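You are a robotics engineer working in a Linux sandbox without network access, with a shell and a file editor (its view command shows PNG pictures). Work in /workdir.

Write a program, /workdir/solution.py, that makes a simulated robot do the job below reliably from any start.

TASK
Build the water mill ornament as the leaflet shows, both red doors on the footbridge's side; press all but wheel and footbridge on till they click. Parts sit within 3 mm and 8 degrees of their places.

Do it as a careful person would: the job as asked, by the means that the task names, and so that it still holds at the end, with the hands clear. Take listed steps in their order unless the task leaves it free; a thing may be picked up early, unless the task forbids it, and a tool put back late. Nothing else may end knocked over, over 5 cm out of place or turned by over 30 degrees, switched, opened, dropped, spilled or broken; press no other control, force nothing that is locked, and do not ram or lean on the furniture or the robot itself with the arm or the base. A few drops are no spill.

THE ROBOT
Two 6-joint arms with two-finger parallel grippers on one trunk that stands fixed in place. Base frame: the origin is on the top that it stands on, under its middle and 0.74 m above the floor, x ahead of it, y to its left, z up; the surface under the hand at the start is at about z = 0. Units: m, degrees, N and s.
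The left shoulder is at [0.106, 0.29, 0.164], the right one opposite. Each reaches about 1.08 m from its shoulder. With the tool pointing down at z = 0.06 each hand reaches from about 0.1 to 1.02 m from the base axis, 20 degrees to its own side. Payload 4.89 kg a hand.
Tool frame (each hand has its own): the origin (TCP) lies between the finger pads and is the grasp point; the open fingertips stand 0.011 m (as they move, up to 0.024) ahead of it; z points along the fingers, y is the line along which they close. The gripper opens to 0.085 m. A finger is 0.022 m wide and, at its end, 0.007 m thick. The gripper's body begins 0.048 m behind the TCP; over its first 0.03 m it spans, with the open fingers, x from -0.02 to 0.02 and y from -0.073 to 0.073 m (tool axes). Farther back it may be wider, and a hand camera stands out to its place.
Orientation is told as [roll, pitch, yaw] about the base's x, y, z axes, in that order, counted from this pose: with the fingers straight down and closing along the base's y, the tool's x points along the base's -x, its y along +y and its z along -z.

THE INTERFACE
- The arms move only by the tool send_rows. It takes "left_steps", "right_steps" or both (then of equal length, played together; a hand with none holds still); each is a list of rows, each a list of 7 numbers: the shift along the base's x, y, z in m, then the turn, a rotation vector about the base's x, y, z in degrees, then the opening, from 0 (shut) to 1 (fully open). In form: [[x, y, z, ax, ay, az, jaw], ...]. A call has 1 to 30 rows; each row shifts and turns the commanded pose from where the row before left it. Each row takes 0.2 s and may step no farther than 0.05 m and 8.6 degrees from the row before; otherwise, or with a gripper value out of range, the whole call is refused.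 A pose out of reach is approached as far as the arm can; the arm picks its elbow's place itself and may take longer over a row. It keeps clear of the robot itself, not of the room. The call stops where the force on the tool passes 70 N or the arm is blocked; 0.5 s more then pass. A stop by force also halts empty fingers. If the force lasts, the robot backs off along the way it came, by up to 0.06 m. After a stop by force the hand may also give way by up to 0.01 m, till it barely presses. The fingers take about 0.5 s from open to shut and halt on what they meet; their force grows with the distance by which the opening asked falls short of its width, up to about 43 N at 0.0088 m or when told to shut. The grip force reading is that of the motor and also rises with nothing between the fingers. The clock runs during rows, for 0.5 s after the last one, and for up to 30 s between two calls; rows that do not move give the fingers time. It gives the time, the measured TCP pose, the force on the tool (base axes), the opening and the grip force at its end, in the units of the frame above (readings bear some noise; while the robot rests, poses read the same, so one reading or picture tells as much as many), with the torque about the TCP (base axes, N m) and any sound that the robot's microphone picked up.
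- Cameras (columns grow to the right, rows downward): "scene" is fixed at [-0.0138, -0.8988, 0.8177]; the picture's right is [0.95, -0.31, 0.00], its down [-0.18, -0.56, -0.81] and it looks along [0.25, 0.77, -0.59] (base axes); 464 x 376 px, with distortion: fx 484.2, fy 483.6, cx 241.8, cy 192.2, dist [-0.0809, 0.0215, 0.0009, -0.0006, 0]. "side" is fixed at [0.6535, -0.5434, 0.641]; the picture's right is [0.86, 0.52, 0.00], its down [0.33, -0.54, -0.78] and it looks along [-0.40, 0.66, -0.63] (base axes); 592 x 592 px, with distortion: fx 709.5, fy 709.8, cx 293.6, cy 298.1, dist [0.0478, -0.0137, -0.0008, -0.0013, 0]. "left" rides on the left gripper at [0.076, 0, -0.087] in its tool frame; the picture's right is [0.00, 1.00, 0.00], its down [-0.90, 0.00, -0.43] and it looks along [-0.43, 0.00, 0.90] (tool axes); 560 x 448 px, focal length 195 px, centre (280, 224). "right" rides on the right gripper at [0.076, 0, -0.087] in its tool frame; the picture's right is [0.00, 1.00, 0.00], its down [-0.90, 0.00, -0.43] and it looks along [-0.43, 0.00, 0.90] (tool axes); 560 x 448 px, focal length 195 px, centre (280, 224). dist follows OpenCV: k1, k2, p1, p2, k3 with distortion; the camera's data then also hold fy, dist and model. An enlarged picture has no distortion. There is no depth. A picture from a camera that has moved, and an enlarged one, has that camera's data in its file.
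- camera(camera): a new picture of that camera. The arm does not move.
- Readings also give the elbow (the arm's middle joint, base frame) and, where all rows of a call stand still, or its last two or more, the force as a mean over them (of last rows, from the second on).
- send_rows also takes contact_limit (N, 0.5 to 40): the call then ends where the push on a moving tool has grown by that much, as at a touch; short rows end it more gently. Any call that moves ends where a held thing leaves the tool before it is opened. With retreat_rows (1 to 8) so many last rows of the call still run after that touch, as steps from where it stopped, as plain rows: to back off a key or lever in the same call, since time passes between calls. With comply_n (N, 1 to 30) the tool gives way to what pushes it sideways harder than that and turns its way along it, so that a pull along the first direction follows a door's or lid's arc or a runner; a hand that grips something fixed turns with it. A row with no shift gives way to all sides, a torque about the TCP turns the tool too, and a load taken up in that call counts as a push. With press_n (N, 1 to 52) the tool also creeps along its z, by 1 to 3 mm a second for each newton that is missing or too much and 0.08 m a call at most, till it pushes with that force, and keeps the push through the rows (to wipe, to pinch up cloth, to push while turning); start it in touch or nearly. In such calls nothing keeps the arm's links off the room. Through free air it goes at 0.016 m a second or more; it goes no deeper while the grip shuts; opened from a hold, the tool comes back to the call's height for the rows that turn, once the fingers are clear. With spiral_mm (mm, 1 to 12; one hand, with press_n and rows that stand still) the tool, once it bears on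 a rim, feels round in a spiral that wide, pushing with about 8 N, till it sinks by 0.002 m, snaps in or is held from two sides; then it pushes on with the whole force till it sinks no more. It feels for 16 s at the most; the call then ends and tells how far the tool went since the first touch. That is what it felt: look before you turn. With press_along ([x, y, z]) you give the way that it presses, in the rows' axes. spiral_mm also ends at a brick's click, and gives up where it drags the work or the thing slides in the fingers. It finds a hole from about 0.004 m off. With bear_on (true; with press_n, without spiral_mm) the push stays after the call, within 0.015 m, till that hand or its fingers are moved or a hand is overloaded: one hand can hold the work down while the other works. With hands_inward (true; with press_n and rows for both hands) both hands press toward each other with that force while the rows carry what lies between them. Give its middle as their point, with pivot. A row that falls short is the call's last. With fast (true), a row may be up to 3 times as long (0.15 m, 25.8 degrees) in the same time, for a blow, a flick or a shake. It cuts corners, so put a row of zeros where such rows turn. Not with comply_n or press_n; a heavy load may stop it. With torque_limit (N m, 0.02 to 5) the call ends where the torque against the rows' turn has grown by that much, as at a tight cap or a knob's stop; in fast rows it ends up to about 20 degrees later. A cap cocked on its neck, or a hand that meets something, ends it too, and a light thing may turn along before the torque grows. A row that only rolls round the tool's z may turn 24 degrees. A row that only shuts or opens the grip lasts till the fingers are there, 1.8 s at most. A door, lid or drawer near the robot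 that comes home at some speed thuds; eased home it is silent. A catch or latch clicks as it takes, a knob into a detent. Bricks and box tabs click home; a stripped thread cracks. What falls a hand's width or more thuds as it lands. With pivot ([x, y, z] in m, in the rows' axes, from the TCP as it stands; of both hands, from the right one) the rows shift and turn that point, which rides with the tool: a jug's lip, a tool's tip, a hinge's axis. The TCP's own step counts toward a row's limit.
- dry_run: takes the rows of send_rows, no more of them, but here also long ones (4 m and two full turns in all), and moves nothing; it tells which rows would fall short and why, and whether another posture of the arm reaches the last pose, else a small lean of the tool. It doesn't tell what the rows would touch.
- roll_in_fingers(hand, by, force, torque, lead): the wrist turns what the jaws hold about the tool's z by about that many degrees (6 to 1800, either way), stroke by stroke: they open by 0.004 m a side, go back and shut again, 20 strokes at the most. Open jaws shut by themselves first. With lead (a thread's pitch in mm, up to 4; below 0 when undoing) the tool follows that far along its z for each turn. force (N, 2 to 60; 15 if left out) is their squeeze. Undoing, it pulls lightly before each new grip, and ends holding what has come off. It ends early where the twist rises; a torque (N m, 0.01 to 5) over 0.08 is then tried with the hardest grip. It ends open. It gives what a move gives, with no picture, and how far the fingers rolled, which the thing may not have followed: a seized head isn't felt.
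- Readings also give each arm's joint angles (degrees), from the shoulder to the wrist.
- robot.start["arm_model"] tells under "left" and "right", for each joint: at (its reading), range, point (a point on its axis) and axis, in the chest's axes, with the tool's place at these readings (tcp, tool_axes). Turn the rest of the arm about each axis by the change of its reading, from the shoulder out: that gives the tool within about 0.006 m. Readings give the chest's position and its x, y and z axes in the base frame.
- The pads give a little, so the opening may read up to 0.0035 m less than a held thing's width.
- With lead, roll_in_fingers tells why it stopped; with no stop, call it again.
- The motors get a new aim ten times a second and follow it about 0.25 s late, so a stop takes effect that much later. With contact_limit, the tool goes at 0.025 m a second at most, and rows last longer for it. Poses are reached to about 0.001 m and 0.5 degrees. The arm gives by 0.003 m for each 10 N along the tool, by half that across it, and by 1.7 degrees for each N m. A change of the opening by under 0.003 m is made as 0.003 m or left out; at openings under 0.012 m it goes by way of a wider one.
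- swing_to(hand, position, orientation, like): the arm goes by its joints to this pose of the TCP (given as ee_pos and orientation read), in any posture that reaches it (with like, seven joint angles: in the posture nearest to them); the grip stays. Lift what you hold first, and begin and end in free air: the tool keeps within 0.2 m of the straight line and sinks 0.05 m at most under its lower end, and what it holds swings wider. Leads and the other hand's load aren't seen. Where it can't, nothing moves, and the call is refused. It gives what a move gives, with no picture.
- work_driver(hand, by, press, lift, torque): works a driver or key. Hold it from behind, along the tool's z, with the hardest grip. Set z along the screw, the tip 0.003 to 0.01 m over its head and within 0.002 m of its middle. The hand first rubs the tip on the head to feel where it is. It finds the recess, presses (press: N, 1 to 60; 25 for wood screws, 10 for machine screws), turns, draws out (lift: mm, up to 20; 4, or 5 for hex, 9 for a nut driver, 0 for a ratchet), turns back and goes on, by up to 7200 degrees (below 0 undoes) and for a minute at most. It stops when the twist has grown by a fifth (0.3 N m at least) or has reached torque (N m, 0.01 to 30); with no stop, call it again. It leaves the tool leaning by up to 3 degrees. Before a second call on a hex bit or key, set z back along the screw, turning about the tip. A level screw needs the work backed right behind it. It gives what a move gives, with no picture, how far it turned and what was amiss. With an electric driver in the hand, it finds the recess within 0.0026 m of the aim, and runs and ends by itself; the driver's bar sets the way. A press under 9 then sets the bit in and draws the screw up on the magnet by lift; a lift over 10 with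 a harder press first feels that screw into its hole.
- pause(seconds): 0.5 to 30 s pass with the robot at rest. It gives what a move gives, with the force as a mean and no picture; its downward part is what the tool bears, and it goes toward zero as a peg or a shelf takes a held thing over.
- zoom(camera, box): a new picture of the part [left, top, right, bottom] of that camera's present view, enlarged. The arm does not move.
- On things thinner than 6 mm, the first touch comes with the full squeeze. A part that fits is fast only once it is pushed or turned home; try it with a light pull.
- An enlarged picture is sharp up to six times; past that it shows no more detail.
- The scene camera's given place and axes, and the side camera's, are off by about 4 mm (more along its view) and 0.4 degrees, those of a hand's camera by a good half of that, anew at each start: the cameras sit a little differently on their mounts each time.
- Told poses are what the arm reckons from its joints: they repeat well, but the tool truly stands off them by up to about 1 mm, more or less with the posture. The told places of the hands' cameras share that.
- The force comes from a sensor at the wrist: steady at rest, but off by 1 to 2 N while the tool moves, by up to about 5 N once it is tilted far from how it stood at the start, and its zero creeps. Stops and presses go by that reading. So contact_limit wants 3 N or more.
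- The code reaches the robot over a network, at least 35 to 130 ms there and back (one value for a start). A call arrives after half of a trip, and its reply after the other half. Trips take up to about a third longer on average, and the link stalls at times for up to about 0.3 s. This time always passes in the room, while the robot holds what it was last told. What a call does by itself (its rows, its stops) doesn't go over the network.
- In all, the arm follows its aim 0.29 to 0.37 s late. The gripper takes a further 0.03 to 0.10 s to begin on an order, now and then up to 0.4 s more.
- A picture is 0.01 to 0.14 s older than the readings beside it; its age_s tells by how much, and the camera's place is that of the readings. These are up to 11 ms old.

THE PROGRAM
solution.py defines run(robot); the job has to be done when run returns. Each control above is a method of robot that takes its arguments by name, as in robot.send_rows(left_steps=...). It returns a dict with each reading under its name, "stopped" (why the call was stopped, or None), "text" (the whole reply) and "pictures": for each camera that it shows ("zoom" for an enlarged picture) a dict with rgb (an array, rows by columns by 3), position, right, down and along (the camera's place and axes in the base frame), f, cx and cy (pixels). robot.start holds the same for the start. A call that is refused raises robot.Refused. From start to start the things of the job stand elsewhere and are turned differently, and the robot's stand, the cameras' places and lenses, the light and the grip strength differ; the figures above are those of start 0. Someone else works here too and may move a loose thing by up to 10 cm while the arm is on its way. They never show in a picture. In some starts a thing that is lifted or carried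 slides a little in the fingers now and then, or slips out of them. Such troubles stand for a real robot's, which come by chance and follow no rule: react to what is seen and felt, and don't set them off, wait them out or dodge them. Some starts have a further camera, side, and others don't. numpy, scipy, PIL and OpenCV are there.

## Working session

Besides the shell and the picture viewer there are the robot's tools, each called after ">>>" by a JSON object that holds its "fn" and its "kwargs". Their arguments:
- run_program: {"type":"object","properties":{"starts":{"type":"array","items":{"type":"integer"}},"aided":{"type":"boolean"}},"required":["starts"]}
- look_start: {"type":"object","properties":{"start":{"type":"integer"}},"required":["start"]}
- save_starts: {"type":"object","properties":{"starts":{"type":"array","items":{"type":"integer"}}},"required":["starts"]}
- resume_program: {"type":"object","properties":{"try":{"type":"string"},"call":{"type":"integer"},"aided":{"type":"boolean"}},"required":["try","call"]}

Start 0 reads:
t: 0.0
left_ee_pos: [0.547, 0.449, 0.338]
left_orientation: [0.0, -0.1, 0.0]
left_contact_force: [0.0, 0.0, 0.0]
left_torque: [0.0, 0.0, 0.0]
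left_opening: 0.0853
left_finger_force: 0.0
left_joint angles: [-19.3, -3.1, 0.0, 94.3, 91.3, 90.0, -19.4]
left_elbow: [0.0402, 0.406, 0.588]
right_ee_pos: [0.5558, -0.0733, 0.3129]
right_orientation: [-0.1, 0.0, 0.0]
right_contact_force: [0.0, 0.0, 0.0]
right_torque: [0.0, 0.0, 0.0]
right_opening: 0.0853
right_finger_force: 0.0
right_joint angles: [22.2, 13.4, 0.0, 79.9, 93.3, 90.1, 22.2]
right_elbow: [0.149, -0.376, 0.5771]
chest position: [0.0001, 0.0, 0.1639]
chest axes: [[1.0, 0.0, 0.0], [0.0, 1.0, 0.0], [0.0, 0.0, 1.0]]
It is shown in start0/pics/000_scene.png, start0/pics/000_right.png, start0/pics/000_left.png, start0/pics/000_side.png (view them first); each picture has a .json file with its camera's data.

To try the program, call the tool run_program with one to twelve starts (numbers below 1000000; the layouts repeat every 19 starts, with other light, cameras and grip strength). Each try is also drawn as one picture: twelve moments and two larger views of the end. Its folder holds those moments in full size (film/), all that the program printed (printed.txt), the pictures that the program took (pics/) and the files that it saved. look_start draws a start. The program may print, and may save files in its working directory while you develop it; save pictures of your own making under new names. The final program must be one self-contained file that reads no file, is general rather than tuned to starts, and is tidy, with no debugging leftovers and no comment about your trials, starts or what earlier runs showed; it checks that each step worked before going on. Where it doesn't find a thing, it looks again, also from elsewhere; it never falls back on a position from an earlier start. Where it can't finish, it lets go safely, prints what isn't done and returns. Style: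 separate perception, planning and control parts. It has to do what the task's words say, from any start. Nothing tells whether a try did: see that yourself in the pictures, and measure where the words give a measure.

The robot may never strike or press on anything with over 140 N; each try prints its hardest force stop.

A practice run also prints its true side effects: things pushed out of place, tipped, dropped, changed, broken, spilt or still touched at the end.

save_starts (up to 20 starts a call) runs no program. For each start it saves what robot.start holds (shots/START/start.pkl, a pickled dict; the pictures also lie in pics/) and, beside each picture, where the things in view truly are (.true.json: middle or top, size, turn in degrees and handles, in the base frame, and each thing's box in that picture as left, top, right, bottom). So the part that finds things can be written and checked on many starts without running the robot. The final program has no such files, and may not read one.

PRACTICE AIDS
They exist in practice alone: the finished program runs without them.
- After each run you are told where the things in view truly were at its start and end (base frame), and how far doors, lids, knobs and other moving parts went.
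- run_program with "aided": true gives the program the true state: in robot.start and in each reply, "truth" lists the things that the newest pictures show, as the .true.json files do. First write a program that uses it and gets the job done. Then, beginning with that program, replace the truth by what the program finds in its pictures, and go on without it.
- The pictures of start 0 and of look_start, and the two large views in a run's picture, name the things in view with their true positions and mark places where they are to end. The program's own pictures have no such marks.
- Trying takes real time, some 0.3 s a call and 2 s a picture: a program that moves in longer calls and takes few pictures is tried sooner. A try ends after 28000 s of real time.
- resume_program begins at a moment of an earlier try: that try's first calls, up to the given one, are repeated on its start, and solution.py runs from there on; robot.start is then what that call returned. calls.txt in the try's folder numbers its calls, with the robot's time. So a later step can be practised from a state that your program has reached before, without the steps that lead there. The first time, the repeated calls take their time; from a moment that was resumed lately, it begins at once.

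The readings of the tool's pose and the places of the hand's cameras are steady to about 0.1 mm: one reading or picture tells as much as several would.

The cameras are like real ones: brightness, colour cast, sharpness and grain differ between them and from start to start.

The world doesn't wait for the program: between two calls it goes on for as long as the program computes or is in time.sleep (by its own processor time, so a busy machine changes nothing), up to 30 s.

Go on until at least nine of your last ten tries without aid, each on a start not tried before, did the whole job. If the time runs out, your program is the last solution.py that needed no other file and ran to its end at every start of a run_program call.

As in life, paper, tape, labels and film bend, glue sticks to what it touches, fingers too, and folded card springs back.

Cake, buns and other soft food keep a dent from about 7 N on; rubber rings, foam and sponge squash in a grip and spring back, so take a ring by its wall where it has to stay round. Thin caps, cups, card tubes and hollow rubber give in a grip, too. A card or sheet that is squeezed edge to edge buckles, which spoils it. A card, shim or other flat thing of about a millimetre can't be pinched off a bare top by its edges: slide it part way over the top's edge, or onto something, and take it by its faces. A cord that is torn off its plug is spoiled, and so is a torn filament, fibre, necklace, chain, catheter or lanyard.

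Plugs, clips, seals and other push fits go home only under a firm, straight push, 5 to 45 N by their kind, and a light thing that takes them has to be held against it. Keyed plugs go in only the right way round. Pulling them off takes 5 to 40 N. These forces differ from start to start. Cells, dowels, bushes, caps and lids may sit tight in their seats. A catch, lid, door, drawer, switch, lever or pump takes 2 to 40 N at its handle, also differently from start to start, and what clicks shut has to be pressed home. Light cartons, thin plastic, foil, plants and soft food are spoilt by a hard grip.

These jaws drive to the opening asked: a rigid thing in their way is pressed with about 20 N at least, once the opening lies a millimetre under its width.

```bash
cd /workdir; ls -laR . | head -60; nproc; free -g; python3 -c "import cv2, scipy, numpy; print(cv2.__version__, scipy.__version__, numpy.__version__)"
```

```text
.:
total 16
drwxr-xr-x  4 agent agent 4096 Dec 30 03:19 .
drwxr-xr-x 22 root  root  4096 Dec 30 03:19 ..
drwxr-xr-x  2 agent agent 4096 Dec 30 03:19 pics
drwxr-xr-x  3 agent agent 4096 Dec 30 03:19 start0

./pics:
total 8
drwxr-xr-x 2 agent agent 4096 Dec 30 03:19 .
drwxr-xr-x 4 agent agent 4096 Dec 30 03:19 ..

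./start0:
total 12
drwxr-xr-x 3 agent agent 4096 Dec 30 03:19 .
drwxr-xr-x 4 agent agent 4096 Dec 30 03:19 ..
drwxr-xr-x 2 agent agent 4096 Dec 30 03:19 pics

./start0/pics:
total 1448
drwxr-xr-x 2 agent agent   4096 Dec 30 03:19 .
drwxr-xr-x 3 agent agent   4096 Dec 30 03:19 ..
-rw-r--r-- 1 agent agent    195 Jan  1  1970 000_left.json
-rw-r--r-- 1 agent agent 346033 Jan  1  1970 000_left.png
-rw-r--r-- 1 agent agent    193 Jan  1  1970 000_right.json
-rw-r--r-- 1 agent agent 360582 Jan  1  1970 000_right.png
-rw-r--r-- 1 agent agent    279 Jan  1  1970 000_scene.json
-rw-r--r-- 1 agent agent 264881 Jan  1  1970 000_scene.png
-rw-r--r-- 1 agent agent    277 Jan  1  1970 000_side.json
-rw-r--r-- 1 agent agent 475708 Jan  1  1970 000_side.png
2
               total        used        free      shared  buff/cache   available
Mem:               3           0           3           0           0           3
Swap:              0           0           0
4.12.0 1.16.1 2.3.5
```

View /workdir/start0/pics/000_scene.png

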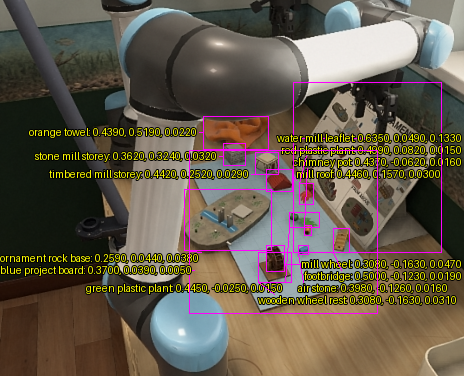

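View /workdir/start0/pics/000_side.png

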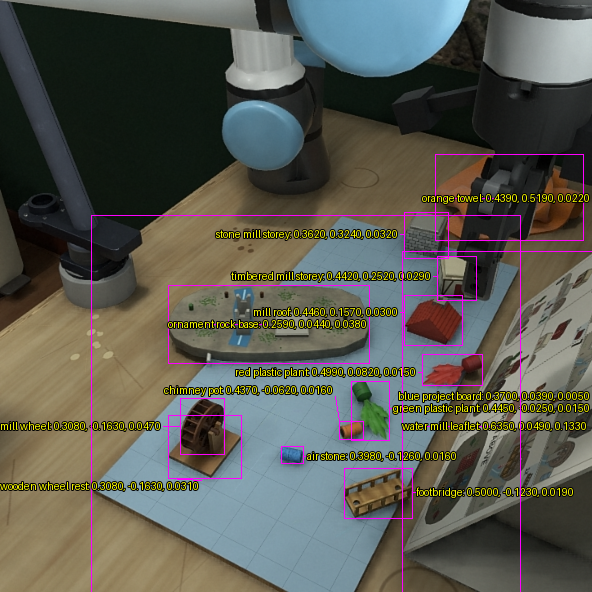

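View /workdir/start0/pics/000_right.png

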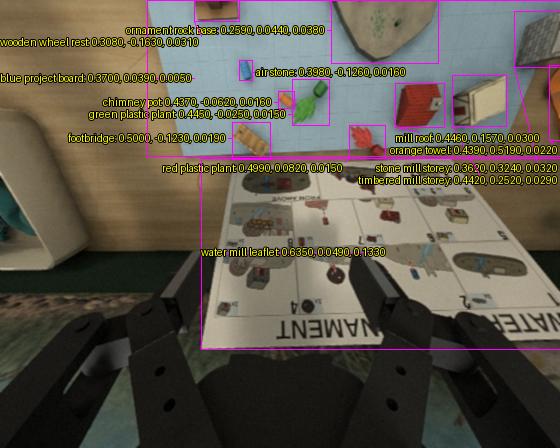

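View /workdir/start0/pics/000_left.png

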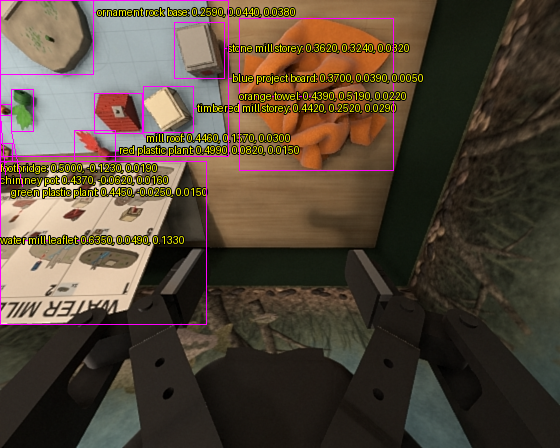

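>>> {"fn": "save_starts", "kwargs": {"starts": [0,1,2,3,4,5,6,7,8,9,10,11,12,13,14,15,16,17,18]}}

```text
shots/0: start.pkl, pics/000_scene.true.json, pics/000_right.true.json, pics/000_left.true.json, pics/000_side.true.json
shots/1: start.pkl, pics/000_scene.true.json, pics/000_right.true.json, pics/000_left.true.json, pics/000_side.true.json
shots/2: start.pkl, pics/000_scene.true.json, pics/000_right.true.json, pics/000_left.true.json, pics/000_side.true.json
shots/3: start.pkl, pics/000_scene.true.json, pics/000_right.true.json, pics/000_left.true.json, pics/000_side.true.json
shots/4: start.pkl, pics/000_scene.true.json, pics/000_right.true.json, pics/000_left.true.json, pics/000_side.true.json
shots/5: start.pkl, pics/000_scene.true.json, pics/000_right.true.json, pics/000_left.true.json, pics/000_side.true.json
shots/6: start.pkl, pics/000_scene.true.json, pics/000_right.true.json, pics/000_left.true.json, pics/000_side.true.json
shots/7: start.pkl, pics/000_scene.true.json, pics/000_right.true.json, pics/000_left.true.json, pics/000_side.true.json
shots/8: start.pkl, pics/000_scene.true.json, pics/000_right.true.json, pics/000_left.true.json, pics/000_side.true.json
shots/9: start.pkl, pics/000_scene.true.json, pics/000_right.true.json, pics/000_left.true.json, pics/000_side.true.json
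shots/10: start.pkl, pics/000_scene.true.json, pics/000_right.true.json, pics/000_left.true.json, pics/000_side.true.json
shots/11: start.pkl, pics/000_scene.true.json, pics/000_right.true.json, pics/000_left.true.json, pics/000_side.true.json
shots/12: start.pkl, pics/000_scene.true.json, pics/000_right.true.json, pics/000_left.true.json, pics/000_side.true.json
shots/13: start.pkl, pics/000_scene.true.json, pics/000_right.true.json, pics/000_left.true.json, pics/000_side.true.json
shots/14: start.pkl, pics/000_scene.true.json, pics/000_right.true.json, pics/000_left.true.json, pics/000_side.true.json
shots/15: start.pkl, pics/000_scene.true.json, pics/000_right.true.json, pics/000_left.true.json, pics/000_side.true.json
shots/16: start.pkl, pics/000_scene.true.json, pics/000_right.true.json, pics/000_left.true.json, pics/000_side.true.json
shots/17: start.pkl, pics/000_scene.true.json, pics/000_right.true.json, pics/000_left.true.json, pics/000_side.true.json
shots/18: start.pkl, pics/000_scene.true.json, pics/000_right.true.json, pics/000_left.true.json, pics/000_side.true.json
```

```bash
cd /workdir; cat start0/pics/*.json; ls -R shots | head -40
```

```text
{"position": [0.4706, 0.4488, 0.4246], "right": [-0.0009, 1.0, 0.0002], "down": [0.9025, 0.0007, 0.4306], "along": [0.4306, 0.0006, -0.9025], "f": 194.7, "cx": 280.0, "cy": 224.0, "age_s": 0.092}{"position": [0.4797, -0.074, 0.402], "right": [-0.001, 1.0, -0.0013], "down": [0.903, 0.0014, 0.4298], "along": [0.4298, -0.0008, -0.903], "f": 194.7, "cx": 280.0, "cy": 224.0, "age_s": 0.094}{"position": [-0.0138, -0.8988, 0.8177], "right": [0.9501, -0.3119, 0.0], "down": [-0.1834, -0.5586, -0.8089], "along": [0.2523, 0.7686, -0.5879], "f": 484.2, "cx": 241.8, "cy": 192.2, "fy": 483.6, "dist": [-0.0809, 0.0215, 0.0009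, -0.0006, 0], "model": "radial", "age_s": 0.092}{"position": [0.6535, -0.5434, 0.641], "right": [0.8561, 0.5168, 0.0], "down": [0.3265, -0.5408, -0.7752], "along": [-0.4006, 0.6636, -0.6317], "f": 709.5, "cx": 293.6, "cy": 298.1, "fy": 709.8, "dist": [0.0478, -0.0137, -0.0008, -0.0013, 0], "model": "radial", "age_s": 0.104}shots:
0
1
10
11
12
13
14
15
16
17
18
2
3
4
5
6
7
8
9

shots/0:
pics
start.pkl

shots/0/pics:
000_left.json
000_left.png
000_left.true.json
000_right.json
000_right.png
000_right.true.json
000_scene.json
000_scene.png
000_scene.true.json
000_side.json
000_side.png
000_side.true.json

shots/1:
```

```bash
cd /workdir; cat shots/0/pics/000_side.true.json; echo; python3 -c "
import pickle
s=pickle.load(open('shots/0/start.pkl','rb'))
for k,v in s.items():
    if k=='pictures':
        for c,p in v.items(): print(c,{a:(b if a!='rgb' else b.shape) for a,b in p.items()})
    else: print(k,':',v)
"
```

```text
{"time_s": 0.0, "things": [{"name": "ornament rock base", "centre": [0.259, 0.044, 0.038], "size": [0.262, 0.137, 0.058], "yaw": -149.0, "tilt": 0, "foot_top_z": [0.009, 0.067], "box": [168, 285, 369, 363]}, {"name": "mill wheel", "centre": [0.308, -0.163, 0.047], "size": [0.056, 0.042, 0.056], "yaw": -88.0, "tilt": 0, "foot_top_z": [0.019, 0.075], "box": [180, 398, 224, 454]}, {"name": "footbridge", "centre": [0.5, -0.123, 0.019], "size": [0.064, 0.026, 0.019], "yaw": -127.0, "tilt": 0, "foot_top_z": [0.009, 0.028], "box": [344, 468, 412, 518]}, {"name": "air stone", "centre": [0.398, -0.126, 0.016], "size": [0.014, 0.014, 0.022], "yaw": 107.0, "tilt": 90, "foot_top_z": [0.007, 0.024], "box": [281, 446, 303, 463]}, {"name": "stone mill storey", "centre": [0.362, 0.324, 0.032], "size": [0.05, 0.05, 0.045], "yaw": 99.0, "tilt": 0, "foot_top_z": [0.009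, 0.054], "box": [404, 212, 448, 258]}, {"name": "timbered mill storey", "centre": [0.442, 0.252, 0.029], "size": [0.05, 0.05, 0.039], "yaw": 26.0, "tilt": 0, "foot_top_z": [0.009, 0.048], "box": [437, 256, 476, 300]}, {"name": "mill roof", "centre": [0.446, 0.157, 0.03], "size": [0.052, 0.062, 0.042], "yaw": -88.0, "tilt": 0, "foot_top_z": [0.009, 0.051], "box": [404, 295, 462, 345]}, {"name": "chimney pot", "centre": [0.437, -0.062, 0.016], "size": [0.015, 0.015, 0.022], "yaw": 138.0, "tilt": 88, "foot_top_z": [0.006, 0.026], "box": [339, 421, 363, 439]}, {"name": "green plastic plant", "centre": [0.445, -0.025, 0.015], "size": [0.034, 0.019, 0.078], "yaw": 51.0, "tilt": 98, "foot_top_z": [-0.001, 0.032], "box": [351, 381, 389, 440]}, {"name": "red plastic plant", "centre": [0.499, 0.082, 0.015], "size": [0.034, 0.019, 0.078], "yaw": -37.0, "tilt": 98, "foot_top_z": [-0.001, 0.032], "box": [422, 354, 482, 385]}, {"name": "water mill leaflet", "centre": [0.635, 0.049, 0.133], "size": [0.42, 0.193, 0.265], "yaw": -88.0, "tilt": 0, "foot_top_z": [0.0, 0.265], "box": [402, 251, 597, 601]}, {"name": "orange towel", "centre": [0.439, 0.519, 0.022], "corners": [[0.329, 0.584, 0.005], [0.358, 0.391, 0.005], [0.534, 0.493, 0.034], [0.455, 0.646, 0.016]], "top_z": 0.075, "own_corners": [[0.529, 0.53, 0.003], [0.446, 0.619, 0.003], [0.355, 0.63, 0.022], [0.358, 0.391, 0.005]], "lies_open": 0.3, "box": [435, 154, 583, 240]}, {"name": "blue project board", "centre": [0.37, 0.039, 0.005], "size": [0.6, 0.29, 0.009], "yaw": -88.0, "tilt": 0, "foot_top_z": [0.0, 0.009], "box": [91, 215, 520, 601]}, {"name": "wooden wheel rest", "centre": [0.308, -0.163, 0.031], "size": [0.06, 0.056, 0.044], "yaw": -88.0, "tilt": 0, "foot_top_z": [0.009, 0.053], "box": [168, 415, 241, 478]}]}
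stopped : None
text : t: 0.0
left_ee_pos: [0.547, 0.449, 0.338]
left_orientation: [0.0, -0.1, 0.0]
left_contact_force: [0.0, 0.0, 0.0]
left_torque: [0.0, 0.0, 0.0]
left_opening: 0.0853
left_finger_force: 0.0
left_joint angles: [-19.3, -3.1, 0.0, 94.3, 91.3, 90.0, -19.4]
left_elbow: [0.0402, 0.406, 0.588]
right_ee_pos: [0.5558, -0.0733, 0.3129]
right_orientation: [-0.1, 0.0, 0.0]
right_contact_force: [0.0, 0.0, 0.0]
right_torque: [0.0, 0.0, 0.0]
right_opening: 0.0853
right_finger_force: 0.0
right_joint angles: [22.2, 13.4, 0.0, 79.9, 93.3, 90.1, 22.2]
right_elbow: [0.149, -0.376, 0.5771]
chest position: [0.0001, 0.0, 0.1639]
chest axes: [[1.0, 0.0, 0.0], [0.0, 1.0, 0.0], [0.0, 0.0, 1.0]]
t : 0.0
left_ee_pos : [0.547, 0.449, 0.338]
left_orientation : [0.0, -0.1, 0.0]
left_contact_force : [0.0, 0.0, 0.0]
left_torque : [0.0, 0.0, 0.0]
left_opening : 0.0853
left_finger_force : 0.0
left_joint angles : [-19.3, -3.1, 0.0, 94.3, 91.3, 90.0, -19.4]
left_elbow : [0.0402, 0.406, 0.588]
right_ee_pos : [0.5558, -0.0733, 0.3129]
right_orientation : [-0.1, 0.0, 0.0]
right_contact_force : [0.0, 0.0, 0.0]
right_torque : [0.0, 0.0, 0.0]
right_opening : 0.0853
right_finger_force : 0.0
right_joint angles : [22.2, 13.4, 0.0, 79.9, 93.3, 90.1, 22.2]
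right_elbow : [0.149, -0.376, 0.5771]
chest position : [0.0001, 0.0, 0.1639]
chest axes : [[1.0, 0.0, 0.0], [0.0, 1.0, 0.0], [0.0, 0.0, 1.0]]
scene {'position': array([-0.0138, -0.8988,  0.8177]), 'right': array([ 0.9501, -0.3119,  0.    ]), 'down': array([-0.1834, -0.5586, -0.8089]), 'along': array([ 0.2523,  0.7686, -0.5879]), 'f': 484.2, 'cx': 241.8, 'cy': 192.2, 'fy': 483.6, 'dist': array([-0.0809,  0.0215,  0.0009, -0.0006,  0.    ]), 'model': 'radial', 'age_s': 0.092, 'rgb': (376, 464, 3)}
right {'position': array([ 0.4797, -0.074 ,  0.402 ]), 'right': array([-0.001 ,  1.    , -0.0013]), 'down': array([0.903 , 0.0014, 0.4298]), 'along': array([ 4.298e-01, -8.000e-04, -9.030e-01]), 'f': 194.7, 'cx': 280.0, 'cy': 224.0, 'age_s': 0.094, 'rgb': (448, 560, 3)}
left {'position': array([0.4706, 0.4488, 0.4246]), 'right': array([-9.e-04,  1.e+00,  2.e-04]), 'down': array([9.025e-01, 7.000e-04, 4.306e-01]), 'along': array([ 4.306e-01,  6.000e-04, -9.025e-01]), 'f': 194.7, 'cx': 280.0, 'cy': 224.0, 'age_s': 0.092, 'rgb': (448, 560, 3)}
side {'position': array([ 0.6535, -0.5434,  0.641 ]), 'right': array([0.8561, 0.5168, 0.    ]), 'down': array([ 0.3265, -0.5408, -0.7752]), 'along': array([-0.4006,  0.6636, -0.6317]), 'f': 709.5, 'cx': 293.6, 'cy': 298.1, 'fy': 709.8, 'dist': array([ 0.0478, -0.0137, -0.0008, -0.0013,  0.    ]), 'model': 'radial', 'age_s': 0.104, 'rgb': (592, 592, 3)}
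arm_model : {'left': {'at': [-19.34, -3.12, 0.0, 94.34, 91.3, 89.98, -19.38], 'range': [[-170.0, 170.0], [-95.0, 112.0], [0.0, 0.0], [2.0, 164.0], [-66.0, 273.0], [-170.0, 170.0], [-175.0, 175.0]], 'point': [[0.06, 0.42, 0.0], [0.1057, 0.2898, 0.0], [0.1057, 0.2898, 0.0], [0.0405, 0.4057, 0.4244], [0.4103, 0.5356, 0.4161], [0.4523, 0.4157, 0.4161], [0.5468, 0.4489, 0.3162]], 'axis': [[0.0, 0.0, -1.0], [-0.3313, 0.9435, 0.0], [0.0, 0.0, 0.0], [-0.3313, 0.9435, 0.0], [0.3313, -0.9435, 0.0], [0.9435, 0.3313, 0.0015], [-0.0015, -0.0001, 1.0]], 'slides': [False, False, False, False, False, False, False], 'tcp': [0.5471, 0.4489, 0.1742], 'tool_axes': [[-1.0, 0.0005, -0.0015], [0.0005, 1.0, 0.0001], [0.0015, 0.0001, -1.0]]}, 'right': {'at': [22.17, 13.43, 0.0, 79.88, 93.3, 90.09, 22.21], 'range': [[-170.0, 170.0], [-95.0, 112.0], [0.0, 0.0], [2.0, 164.0], [-66.0, 273.0], [-170.0, 170.0], [-175.0, 175.0]], 'point': [[0.06, -0.42, 0.0], [0.0079, -0.2922, 0.0], [0.0079, -0.2922, 0.0], [0.1488, -0.3763, 0.4134], [0.5112, -0.2286, 0.3908], [0.4633, -0.111, 0.3908], [0.5559, -0.0734, 0.2908]], 'axis': [[0.0, 0.0, 1.0], [-0.3773, 0.9261, 0.0], [0.0, 0.0, 0.0], [-0.3773, 0.9261, 0.0], [0.3773, -0.9261, 0.0], [-0.9261, -0.3773, 0.0001], [0.0005, -0.0015, -1.0]], 'slides': [False, False, False, False, False, False, False], 'tcp': [0.556, -0.0736, 0.1488], 'tool_axes': [[-1.0, 0.0007, -0.0005], [0.0007, 1.0, -0.0015], [0.0005, -0.0015, -1.0]]}}
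```

```bash
cd /workdir; ls shots/*/pics/*side.png | wc -l;  python3 -c "
import json,glob
for i in range(19):
    d={}
    for f in glob.glob(f'shots/{i}/pics/*.true.json'):
        j=json.load(open(f))
        print(i,f[-20:],type(j), len(j))
" | head
```

```text
19
0 s/000_side.true.json <class 'dict'> 2
0 /000_scene.true.json <class 'dict'> 2
0 /000_right.true.json <class 'dict'> 2
0 s/000_left.true.json <class 'dict'> 2
1 s/000_side.true.json <class 'dict'> 2
1 /000_scene.true.json <class 'dict'> 2
1 /000_right.true.json <class 'dict'> 2
1 s/000_left.true.json <class 'dict'> 2
2 s/000_side.true.json <class 'dict'> 2
2 /000_scene.true.json <class 'dict'> 2
```

```bash
cd /workdir; mkdir -p dev view; cat > dev/truth.py <<'E'
import json,glob
def things(i):
    d={}
    for f in sorted(glob.glob(f'/workdir/shots/{i}/pics/*.true.json')):
        for t in json.load(open(f))['things']: d[t['name']]=t
    return d
if __name__=='__main__':
    import pickle
    for i in range(19):
        s=pickle.load(open(f'/workdir/shots/{i}/start.pkl','rb'))
        print('---',i,list(s['pictures']),s['left_ee_pos'],s['right_ee_pos'])
        for n,t in things(i).items():
            print('  %-24s'%n,t['centre'],t.get('size'),t.get('yaw'),t.get('tilt'))
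E
python3 dev/truth.py | head -100
python3 - <<'E'
import cv2,numpy as np
ims=[cv2.imread(f'/workdir/shots/{i}/pics/000_side.png') for i in range(19)]
print([i.shape for i in ims])
E
```

```text
--- 0 ['scene', 'right', 'left', 'side'] [0.547, 0.449, 0.338] [0.5558, -0.0733, 0.3129]
  ornament rock base       [0.259, 0.044, 0.038] [0.262, 0.137, 0.058] -149.0 0
  mill wheel               [0.308, -0.163, 0.047] [0.056, 0.042, 0.056] -88.0 0
  footbridge               [0.5, -0.123, 0.019] [0.064, 0.026, 0.019] -127.0 0
  air stone                [0.398, -0.126, 0.016] [0.014, 0.014, 0.022] 107.0 90
  stone mill storey        [0.362, 0.324, 0.032] [0.05, 0.05, 0.045] 99.0 0
  timbered mill storey     [0.442, 0.252, 0.029] [0.05, 0.05, 0.039] 26.0 0
  mill roof                [0.446, 0.157, 0.03] [0.052, 0.062, 0.042] -88.0 0
  chimney pot              [0.437, -0.062, 0.016] [0.015, 0.015, 0.022] 138.0 88
  green plastic plant      [0.445, -0.025, 0.015] [0.034, 0.019, 0.078] 51.0 98
  red plastic plant        [0.499, 0.082, 0.015] [0.034, 0.019, 0.078] -37.0 98
  water mill leaflet       [0.635, 0.049, 0.133] [0.42, 0.193, 0.265] -88.0 0
  orange towel             [0.439, 0.519, 0.022] None None None
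  blue project board       [0.37, 0.039, 0.005] [0.6, 0.29, 0.009] -88.0 0
  wooden wheel rest        [0.308, -0.163, 0.031] [0.06, 0.056, 0.044] -88.0 0
--- 1 ['scene', 'right', 'left', 'side'] [0.5613, 0.0249, 0.3452] [0.5388, -0.4574, 0.2902]
  ornament rock base       [0.195, -0.183, 0.038] [0.262, 0.137, 0.058] -178.0 0
  mill wheel               [0.237, -0.307, 0.047] [0.056, 0.042, 0.056] -88.0 0
  footbridge               [0.337, -0.309, 0.019] [0.064, 0.026, 0.019] -88.0 0
  air stone                [0.379, -0.013, 0.016] [0.014, 0.014, 0.022] -110.0 90
  stone mill storey        [0.401, 0.131, 0.032] [0.05, 0.05, 0.045] -68.0 0
  timbered mill storey     [0.312, 0.076, 0.029] [0.05, 0.05, 0.039] 68.0 0
  mill roof                [0.397, 0.051, 0.03] [0.052, 0.062, 0.042] -174.0 0
  chimney pot              [0.466, -0.005, 0.007] [0.015, 0.015, 0.022] -13.0 87
  green plastic plant      [0.375, -0.193, 0.015] [0.034, 0.019, 0.078] 46.0 97
  red plastic plant        [0.419, -0.287, 0.015] [0.034, 0.019, 0.078] -146.0 98
  water mill leaflet       [0.577, -0.02, 0.133] [0.42, 0.193, 0.265] -92.0 0
  wooden wheel rest        [0.237, -0.307, 0.031] [0.06, 0.056, 0.044] -88.0 0
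  blue project board       [0.302, -0.105, 0.005] [0.6, 0.29, 0.009] -88.0 0
--- 2 ['scene', 'right', 'left', 'side'] [0.5731, 0.4204, 0.2567] [0.5441, -0.1379, 0.3202]
  ornament rock base       [0.304, 0.051, 0.038] [0.262, 0.137, 0.058] -90.0 0
  mill wheel               [0.284, -0.148, 0.047] [0.056, 0.042, 0.056] -90.0 0
  footbridge               [0.384, -0.153, 0.019] [0.064, 0.026, 0.019] -90.0 0
  air stone                [0.492, 0.094, 0.016] [0.014, 0.014, 0.022] -145.0 90
  stone mill storey        [0.353, 0.281, 0.032] [0.05, 0.05, 0.045] -174.0 0
  timbered mill storey     [0.436, 0.254, 0.029] [0.05, 0.05, 0.039] -46.0 0
  mill roof                [0.434, 0.168, 0.03] [0.052, 0.062, 0.042] -90.0 0
  chimney pot              [0.342, -0.143, 0.016] [0.015, 0.015, 0.022] 102.0 88
  green plastic plant      [0.472, -0.032, 0.015] [0.034, 0.019, 0.078] 37.0 98
  red plastic plant        [0.448, -0.078, 0.015] [0.034, 0.019, 0.078] -2.0 98
  orange towel             [0.439, 0.519, 0.022] None None None
  water mill leaflet       [0.645, 0.056, 0.133] [0.42, 0.193, 0.265] -90.0 0
  wooden wheel rest        [0.284, -0.148, 0.031] [0.06, 0.056, 0.044] -90.0 0
  blue project board       [0.354, 0.052, 0.005] [0.6, 0.29, 0.009] -90.0 0
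--- 3 ['scene', 'right', 'left', 'side'] [0.6302, 0.1712, 0.2795] [0.5754, -0.27, 0.2736]
  ornament rock base       [0.202, -0.015, 0.038] [0.262, 0.137, 0.058] -4.0 0
  mill wheel               [0.24, -0.253, 0.047] [0.056, 0.042, 0.056] -90.0 0
  footbridge               [0.38, -0.268, 0.019] [0.064, 0.026, 0.019] -154.0 0
  air stone                [0.351, -0.154, 0.016] [0.014, 0.014, 0.022] 93.0 90
  stone mill storey        [0.167, 0.148, 0.032] [0.05, 0.05, 0.045] -69.0 0
  timbered mill storey     [0.348, 0.139, 0.029] [0.05, 0.05, 0.039] 59.0 0
  mill roof                [0.386, 0.044, 0.03] [0.052, 0.062, 0.042] 8.0 0
  chimney pot              [0.431, 0.15, 0.016] [0.015, 0.015, 0.022] -178.0 88
  green plastic plant      [0.455, 0.041, 0.012] [0.034, 0.019, 0.078] 124.0 106
  red plastic plant        [0.391, -0.091, 0.015] [0.034, 0.019, 0.078] 12.0 97
  water mill leaflet       [0.588, -0.085, 0.133] [0.42, 0.193, 0.265] -90.0 0
  wooden wheel rest        [0.24, -0.253, 0.031] [0.06, 0.056, 0.044] -90.0 0
  orange towel             [0.389, 0.419, 0.022] None None None
  blue project board       [0.309, -0.053, 0.005] [0.6, 0.29, 0.009] -90.0 0
--- 4 ['scene', 'right', 'left', 'side'] [0.4631, 0.3173, 0.3316] [0.5444, -0.1354, 0.2755]
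  ornament rock base       [0.265, 0.017, 0.038] [0.262, 0.137, 0.058] -159.0 0
  mill wheel               [0.287, -0.207, 0.047] [0.056, 0.042, 0.056] -92.0 0
  footbridge               [0.503, -0.017, 0.019] [0.064, 0.026, 0.019] -89.0 0
  air stone                [0.477, 0.128, 0.016] [0.014, 0.014, 0.022] 156.0 90
  stone mill storey        [0.32, 0.235, 0.032] [0.05, 0.05, 0.045] -103.0 0
  timbered mill storey     [0.408, 0.186, 0.029] [0.05, 0.05, 0.039] -80.0 0
  mill roof                [0.489, 0.192, 0.03] [0.052, 0.062, 0.042] 96.0 0
  chimney pot              [0.473, -0.142, 0.016] [0.015, 0.015, 0.022] 112.0 88
  green plastic plant      [0.353, -0.212, 0.015] [0.034, 0.019, 0.078] 27.0 98
  red plastic plant        [0.457, -0.223, 0.015] [0.034, 0.019, 0.078] -173.0 98
  water mill leaflet       [0.635, 0.0, 0.133] [0.42, 0.193, 0.265] -90.0 0
  orange towel             [0.439, 0.469, 0.022] None None None
  blue project board       [0.364, -0.01, 0.005] [0.6, 0.29, 0.009] -92.0 0
  wooden wheel rest        [0.287, -0.207, 0.031] [0.06, 0.056, 0.044] -92.0 0
--- 5 ['scene', 'right', 'left', 'side'] [0.5751, 0.2545, 0.3052] [0.6144, -0.3037, 0.2765]
  ornament rock base       [0.276, -0.041, 0.038] [0.262, 0.137, 0.058] 0.0 0
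  mill wheel               [0.3, -0.25, 0.047] [0.056, 0.042, 0.056] -90.0 0
  footbridge               [0.373, -0.197, 0.019] [0.064, 0.026, 0.019] 79.0 0
  air stone                [0.501, -0.001, 0.016] [0.014, 0.014, 0.022] -138.0 90
  stone mill storey        [0.49, 0.179, 0.032] [0.05, 0.05, 0.045] -74.0 0
  timbered mill storey     [0.346, 0.094, 0.029] [0.05, 0.05, 0.039] 8.0 0
  mill roof                [0.467, 0.07, 0.03] [0.052, 0.062, 0.042] -117.0 0
  chimney pot              [0.506, -0.059, 0.016] [0.015, 0.015, 0.022] -97.0 88
  green plastic plant      [0.461, -0.021, 0.015] [0.034, 0.019, 0.078] 110.0 97
  red plastic plant        [0.459, -0.25, 0.015] [0.034, 0.019, 0.078] -106.0 97
  water mill leaflet       [0.65, -0.054, 0.133] [0.42, 0.193, 0.265] -90.0 0
  orange towel             [0.439, 0.419, 0.022] None None None
  wooden wheel rest        [0.3, -0.25, 0.031] [0.06, 0.056, 0.044] -90.0 0
  blue project board       [0.37, -0.05, 0.005] [0.6, 0.29, 0.009] -90.0 0
--- 6 ['scene', 'right', 'left', 'side'] [0.5168, 0.2185, 0.3434] [0.5149, -0.2226, 0.292]
  ornament rock base       [0.21, -0.006, 0.037] [0.262, 0.137, 0.058] -89.0 6
  mill wheel               [0.3, -0.2, 0.047] [0.056, 0.042, 0.056] -90.0 0
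  footbridge               [0.422, -0.128, 0.019] [0.064, 0.026, 0.019] -84.0 0
  air stone                [0.441, -0.19, 0.016] [0.014, 0.014, 0.022] 173.0 90
  stone mill storey        [0.387, 0.278, 0.032] [0.05, 0.05, 0.045] 80.0 0
  timbered mill storey     [0.364, 0.127, 0.029] [0.05, 0.05, 0.039] -60.0 0
  mill roof                [0.431, 0.019, 0.03] [0.052, 0.062, 0.042] 168.0 0
  chimney pot              [0.358, 0.019, 0.016] [0.015, 0.015, 0.022] -118.0 88
  green plastic plant      [0.345, -0.135, 0.015] [0.034, 0.019, 0.078] 176.0 97
  red plastic plant        [0.387, -0.049, 0.015] [0.034, 0.019, 0.078] 69.0 98
[(592, 592, 3), (592, 592, 3), (592, 592, 3), (592, 592, 3), (592, 592, 3), (592, 592, 3), (592, 592, 3), (592, 592, 3), (592, 592, 3), (592, 592, 3), (592, 592, 3), (592, 592, 3), (592, 592, 3), (592, 592, 3), (592, 592, 3), (592, 592, 3), (592, 592, 3), (592, 592, 3), (592, 592, 3)]Traceback (most recent call last):
  File "/workdir/dev/truth.py", line 13, in <module>
    print('  %-24s'%n,t['centre'],t.get('size'),t.get('yaw'),t.get('tilt'))
    ~~~~~^^^^^^^^^^^^^^^^^^^^^^^^^^^^^^^^^^^^^^^^^^^^^^^^^^^^^^^^^^^^^^^^^^
BrokenPipeError: [Errno 32] Broken pipe
```

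```bash
cd /workdir; python3 dev/truth.py | tail -n +101 | awk '{$1=$1};1' | grep -v "blue proj\|towel\|wheel rest" | cut -c1-90 | sed 's/\[0\.[0-9]*, 0\.[0-9]*, 0\.[0-9]*\] \(-\?[0-9]*\.0 \)/ \1/'
python3 - <<'E'
import cv2,numpy as np
ims=[cv2.imread(f'/workdir/shots/{i}/pics/000_side.png') for i in range(19)]
for k in range(0,19,6):
    g=ims[k:k+6]
    while len(g)<6: g.append(np.zeros_like(ims[0]))
    cv2.imwrite(f'/workdir/view/side_{k}.png',np.vstack([np.hstack(g[:3]),np.hstack(g[3:])]))
E
```

```text
water mill leaflet [0.642, -0.032, 0.133]  -90.0 0
--- 7 ['scene', 'right', 'left', 'side'] [0.5466, 0.2701, 0.3192] [0.5665, -0.2065, 0.3373
ornament rock base [0.277, -0.082, 0.038]  -173.0 0
mill wheel [0.3, -0.25, 0.047]  -90.0 0
footbridge [0.426, -0.256, 0.019]  -19.0 0
air stone [0.331, 0.103, 0.016]  100.0 90
stone mill storey [0.325, 0.206, 0.032]  49.0 0
timbered mill storey [0.486, -0.132, 0.029]  159.0 0
mill roof [0.477, 0.162, 0.03]  21.0 0
chimney pot [0.46, 0.053, 0.016]  113.0 88
green plastic plant [0.487, 0.005, 0.015]  49.0 98
red plastic plant [0.489, -0.218, 0.015]  -89.0 98
water mill leaflet [0.646, -0.091, 0.133]  -91.0 0
--- 8 ['scene', 'right', 'left', 'side'] [0.5369, 0.3989, 0.3021] [0.4571, -0.1284, 0.302]
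ornament rock base [0.22, 0.043, 0.038]  -92.0 0
mill wheel [0.194, -0.156, 0.047]  -92.0 0
footbridge [0.33, -0.13, 0.019]  170.0 0
air stone [0.362, 0.21, 0.016]  -131.0 90
stone mill storey [0.332, 0.318, 0.032]  -142.0 0
timbered mill storey [0.244, 0.227, 0.029]  -136.0 0
mill roof [0.352, 0.155, 0.03]  -92.0 0
chimney pot [0.251, -0.133, 0.016]  170.0 88
green plastic plant [0.368, -0.043, 0.015]  -64.0 98
red plastic plant [0.355, 0.018, 0.015]  -38.0 97
water mill leaflet [0.54, 0.062, 0.133]  -91.0 0
--- 9 ['scene', 'right', 'left', 'side'] [0.5532, 0.0943, 0.2783] [0.5263, -0.274, 0.2829]
ornament rock base [0.25, -0.034, 0.038]  -63.0 0
mill wheel [0.289, -0.244, 0.047]  -91.0 0
footbridge [0.426, -0.257, 0.019]  11.0 0
air stone [0.42, -0.043, 0.016]  122.0 90
stone mill storey [0.24, 0.172, 0.032]  138.0 0
timbered mill storey [0.376, 0.155, 0.029]  -91.0 0
mill roof [0.48, 0.086, 0.03]  -160.0 0
chimney pot [0.484, -0.022, 0.016]  162.0 88
green plastic plant [0.499, -0.249, 0.013]  135.0 102
red plastic plant [0.417, -0.183, 0.015]  159.0 98
water mill leaflet [0.637, -0.057, 0.133]  -91.0 0
--- 10 ['scene', 'right', 'left', 'side'] [0.6081, 0.3694, 0.3139] [0.5268, -0.1932, 0.298
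ornament rock base [0.164, -0.011, 0.037]  82.0 7
mill wheel [0.25, -0.2, 0.047]  -90.0 0
footbridge [0.319, -0.062, 0.019]  163.0 0
air stone [0.429, -0.088, 0.016]  102.0 90
stone mill storey [0.349, 0.28, 0.032]  156.0 0
timbered mill storey [0.284, 0.208, 0.029]  92.0 0
mill roof [0.434, 0.109, 0.03]  -63.0 0
chimney pot [0.423, 0.038, 0.016]  127.0 88
green plastic plant [0.462, -0.151, 0.014]  32.0 101
red plastic plant [0.449, -0.031, 0.015]  16.0 98
water mill leaflet [0.59, -0.016, 0.133]  -89.0 0
--- 11 ['scene', 'right', 'left', 'side'] [0.441, 0.4314, 0.3521] [0.5594, -0.042, 0.2673]
ornament rock base [0.294, 0.121, 0.038]  2.0 0
mill wheel [0.25, -0.15, 0.047]  -90.0 0
footbridge [0.438, -0.132, 0.019]  -77.0 0
air stone [0.456, -0.074, 0.016]  113.0 90
stone mill storey [0.201, 0.235, 0.032]  -173.0 0
timbered mill storey [0.301, 0.257, 0.029]  -90.0 0
mill roof [0.411, 0.266, 0.03]  -29.0 0
chimney pot [0.38, 0.012, 0.016]  162.0 88
green plastic plant [0.451, 0.021, 0.013]  -62.0 91
red plastic plant [0.375, -0.082, 0.015]  20.0 97
water mill leaflet [0.585, 0.05, 0.133]  -90.0 0
--- 12 ['scene', 'right', 'left', 'side'] [0.5282, 0.4527, 0.3457] [0.468, -0.0806, 0.2916
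ornament rock base [0.212, 0.03, 0.038]  -93.0 0
mill wheel [0.181, -0.168, 0.047]  -93.0 0
footbridge [0.375, -0.001, 0.019]  -64.0 0
air stone [0.3, 0.013, 0.016]  90.0 90
stone mill storey [0.116, 0.239, 0.029]  21.0 13
timbered mill storey [0.307, 0.241, 0.029]  -9.0 0
mill roof [0.365, 0.142, 0.03]  6.0 0
chimney pot [0.249, 0.198, 0.016]  -133.0 88
green plastic plant [0.376, -0.071, 0.015]  -128.0 97
red plastic plant [0.332, -0.18, 0.015]  -7.0 97
water mill leaflet [0.535, 0.05, 0.133]  -90.0 0
--- 13 ['scene', 'right', 'left', 'side'] [0.4946, 0.3474, 0.2641] [0.588, -0.1352, 0.2843
ornament rock base [0.279, -0.025, 0.038]  175.0 0
mill wheel [0.293, -0.178, 0.047]  -91.0 0
footbridge [0.392, -0.185, 0.019]  -91.0 0
air stone [0.501, -0.001, 0.016]  110.0 90
stone mill storey [0.287, 0.303, 0.032]  -152.0 0
timbered mill storey [0.488, 0.21, 0.029]  -161.0 0
mill roof [0.393, 0.213, 0.03]  13.0 0
chimney pot [0.491, -0.203, 0.016]  -122.0 88
green plastic plant [0.397, 0.097, 0.015]  -41.0 98
red plastic plant [0.484, 0.054, 0.015]  -6.0 98
water mill leaflet [0.648, 0.007, 0.133]  -90.0 0
--- 14 ['scene', 'right', 'left', 'side'] [0.5385, 0.1574, 0.3036] [0.5183, -0.2147, 0.318
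ornament rock base [0.206, -0.039, 0.038]  -88.0 0
mill wheel [0.191, -0.238, 0.047]  -88.0 0
footbridge [0.268, -0.238, 0.019]  -169.0 0
air stone [0.363, -0.053, 0.016]  146.0 90
stone mill storey [0.342, 0.189, 0.032]  -92.0 0
timbered mill storey [0.324, -0.005, 0.029]  10.0 0
mill roof [0.332, 0.081, 0.03]  -88.0 0
chimney pot [0.433, -0.101, 0.007]  9.0 88
green plastic plant [0.312, -0.097, 0.015]  -72.0 97
red plastic plant [0.39, -0.221, 0.015]  -154.0 98
water mill leaflet [0.548, -0.022, 0.133]  -90.0 0
--- 15 ['scene', 'right', 'left', 'side'] [0.4942, 0.2655, 0.2954] [0.5411, -0.1482, 0.267
ornament rock base [0.276, 0.027, 0.038]  178.0 0
mill wheel [0.294, -0.134, 0.047]  -92.0 0
footbridge [0.475, -0.158, 0.019]  4.0 0
air stone [0.364, -0.14, 0.016]  -107.0 90
stone mill storey [0.295, 0.245, 0.032]  9.0 0
timbered mill storey [0.431, 0.258, 0.029]  116.0 0
mill roof [0.397, 0.167, 0.03]  -147.0 0
chimney pot [0.534, 0.218, 0.007]  -1.0 88
green plastic plant [0.5, -0.064, 0.012]  -122.0 86
red plastic plant [0.484, 0.033, 0.015]  -17.0 98
water mill leaflet [0.639, 0.039, 0.133]  -90.0 0
--- 16 ['scene', 'right', 'left', 'side'] [0.4669, 0.0823, 0.3418] [0.5639, -0.3353, 0.251
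ornament rock base [0.216, -0.036, 0.038]  -104.0 0
mill wheel [0.291, -0.258, 0.047]  -90.0 0
footbridge [0.368, -0.239, 0.019]  126.0 0
air stone [0.412, -0.122, 0.016]  147.0 90
stone mill storey [0.303, 0.175, 0.032]  -180.0 0
timbered mill storey [0.369, 0.142, 0.029]  -90.0 0
mill roof [0.451, 0.036, 0.03]  51.0 0
chimney pot [0.421, 0.134, 0.016]  93.0 88
green plastic plant [0.4, -0.182, 0.015]  14.0 98
red plastic plant [0.489, -0.134, 0.012]  -106.0 86
water mill leaflet [0.625, -0.057, 0.133]  -90.0 0
--- 17 ['scene', 'right', 'left', 'side'] [0.6145, 0.4267, 0.3028] [0.5549, -0.0829, 0.335
ornament rock base [0.257, 0.069, 0.038]  175.0 0
mill wheel [0.286, -0.134, 0.047]  -91.0 0
footbridge [0.49, -0.028, 0.019]  99.0 0
air stone [0.426, 0.082, 0.016]  -158.0 90
stone mill storey [0.286, 0.318, 0.032]  -177.0 0
timbered mill storey [0.364, 0.22, 0.029]  101.0 0
mill roof [0.459, 0.254, 0.03]  -88.0 0
chimney pot [0.47, 0.141, 0.016]  -110.0 88
green plastic plant [0.392, -0.141, 0.015]  36.0 98
red plastic plant [0.474, 0.082, 0.015]  -148.0 98
water mill leaflet [0.629, 0.092, 0.133]  -91.0 0
--- 18 ['scene', 'right', 'left', 'side'] [0.5654, 0.2421, 0.3536] [0.5316, -0.1793, 0.329
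ornament rock base [0.22, -0.001, 0.038]  -90.0 0
mill wheel [0.2, -0.2, 0.047]  -90.0 0
footbridge [0.312, -0.216, 0.019]  2.0 0
air stone [0.317, -0.141, 0.016]  142.0 90
stone mill storey [0.164, 0.229, 0.032]  -59.0 0
timbered mill storey [0.317, 0.204, 0.029]  -62.0 0
mill roof [0.397, 0.109, 0.03]  3.0 0
chimney pot [0.393, -0.066, 0.016]  -113.0 88
green plastic plant [0.357, 0.013, 0.015]  92.0 97
red plastic plant [0.398, -0.155, 0.015]  79.0 99
water mill leaflet [0.548, 0.013, 0.133]  -91.0 0
```

View /workdir/view/side_0.png

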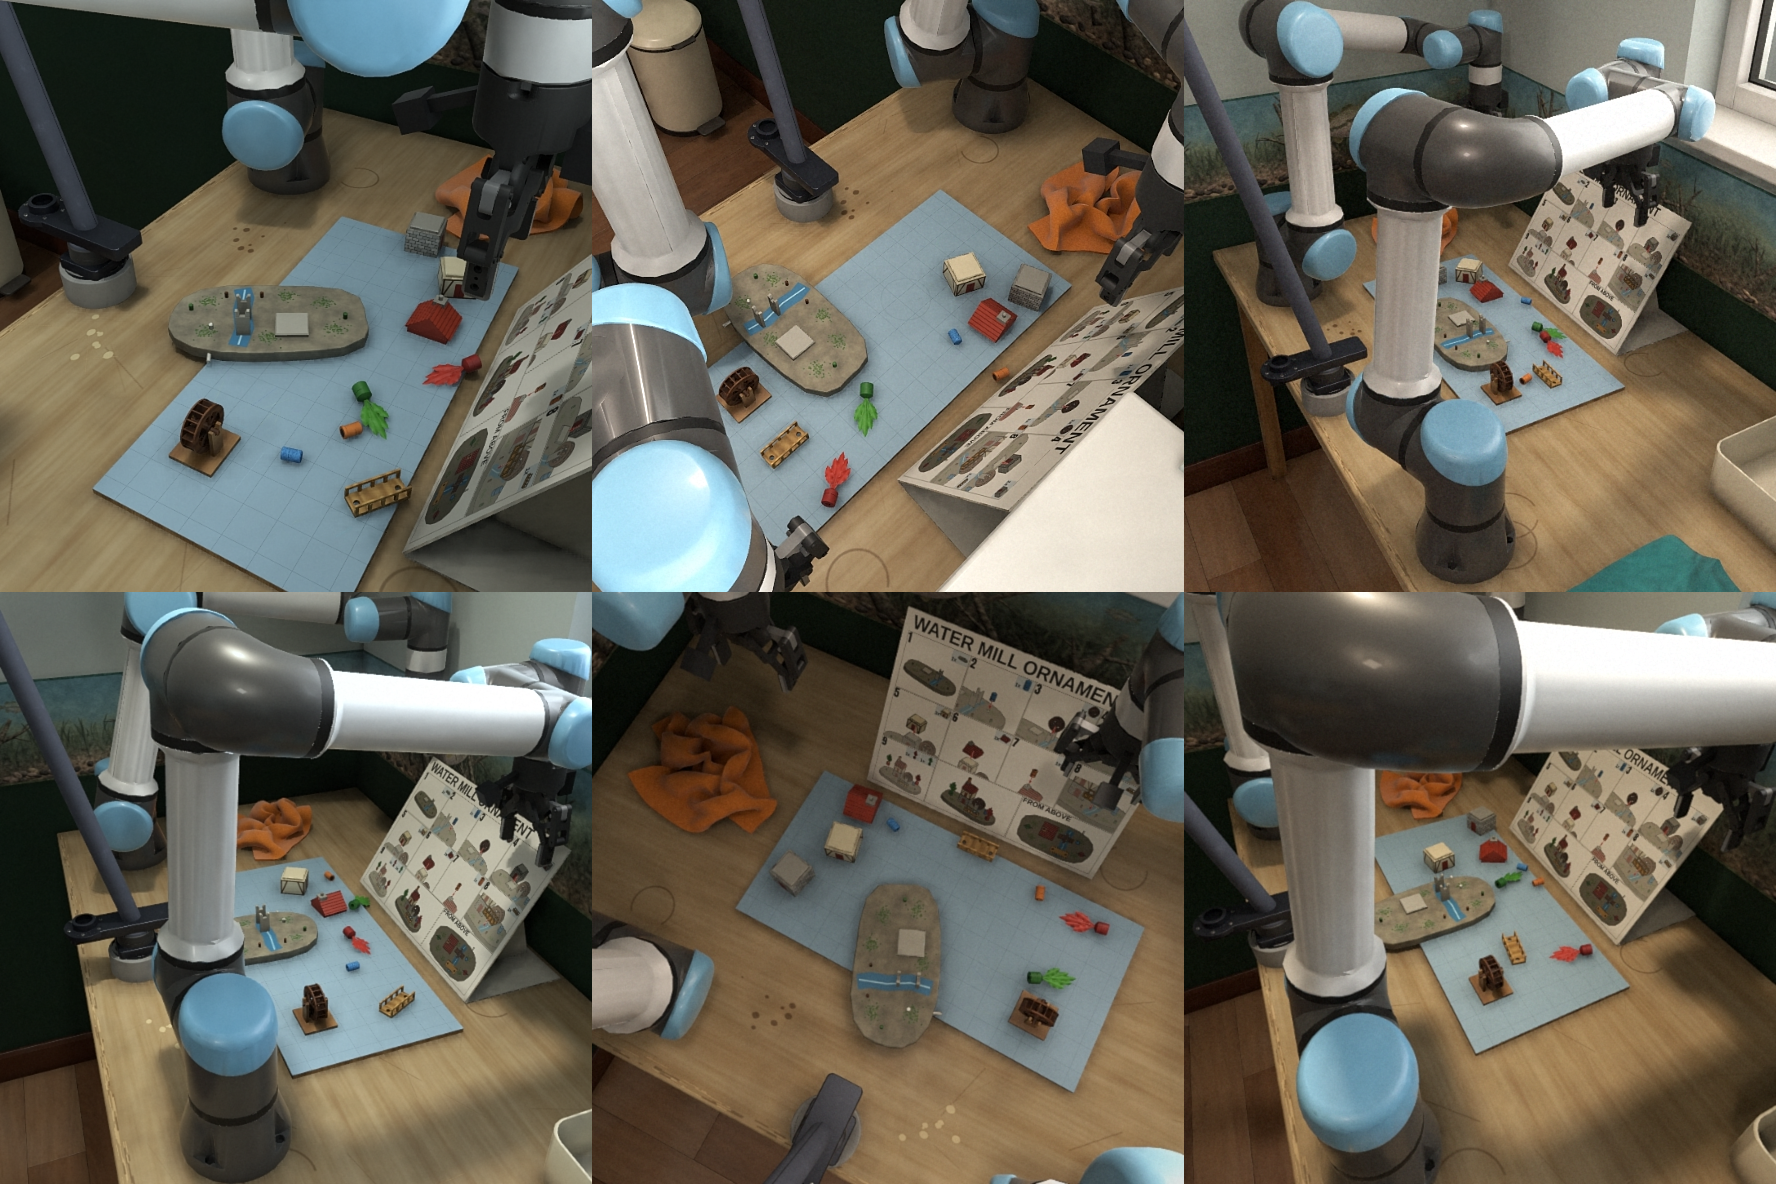

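```bash
cd /workdir; cat > dev/lib0.py <<'E'
import numpy as np, pickle, json, cv2
from scipy.spatial.transform import Rotation as Rot
R0=np.diag([-1.,1.,-1.])
def rpy2R(o): return Rot.from_euler('xyz',o,degrees=True).as_matrix()@R0
class Bot:
    def __init__(s,robot):
        s.r=robot; s.last=robot.start; s.jaw={'left':1.,'right':1.}; s.n=0
    def pose(s,h): return np.array(s.last[h+'_ee_pos']),rpy2R(s.last[h+'_orientation'])
    def move(s,h,p,R=None,jaw=None,**kw):
        p0,Ra=s.pose(h)
        if R is None: R=Ra
        if jaw is not None: s.jaw[h]=jaw
        d=np.array(p)-p0; rv=Rot.from_matrix(R@Ra.T).as_rotvec(degrees=True)
        n=int(max(1,np.ceil(np.linalg.norm(d)/0.045),np.ceil(np.linalg.norm(rv)/8)))
        rows=[list(d/n)+list(rv/n)+[s.jaw[h]]]*n
        s.last=s.r.send_rows(**{h+'_steps':[[float(x) for x in r] for r in rows]},**kw)
        return s.last
    def save(s,name,rep,cam):
        p=rep['pictures'][cam]
        cv2.imwrite(name+'.png',p['rgb'][:,:,::-1])
        json.dump({k:(np.array(v).tolist()) for k,v in p.items() if k!='rgb'},open(name+'.json','w'))
E
cat dev/lib0.py > solution.py; cat >> solution.py <<'E'
def run(robot):
    b=Bot(robot)
    print(robot.start.get('truth'))
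    r=b.move('left',[0.45,0.40,0.36]); print(r['text'], r.keys(), r['pictures'].keys())
    r=b.move('right',[0.44,0.0,0.30],rpy2R([0,-25,0])); print(r['text'])
    r=robot.camera(camera='right'); b.save('leaf_all',r,'right'); print(r['text'])
    for i,box in enumerate([[130,40,430,280],[130,40,280,160],[280,40,430,160],[130,160,280,280],[280,160,430,280]]):
        r=robot.zoom(camera='right',box=box); b.save(f'leaf_{i}',r,'zoom'); print(r['text'],r['pictures']['zoom']['rgb'].shape)
    r=robot.zoom(camera='side',box=[270,0,560,290]); b.save(f'leaf_side',r,'zoom'); print(r['text'],r['pictures']['zoom']['rgb'].shape)
E
```

```text
(no output)
```

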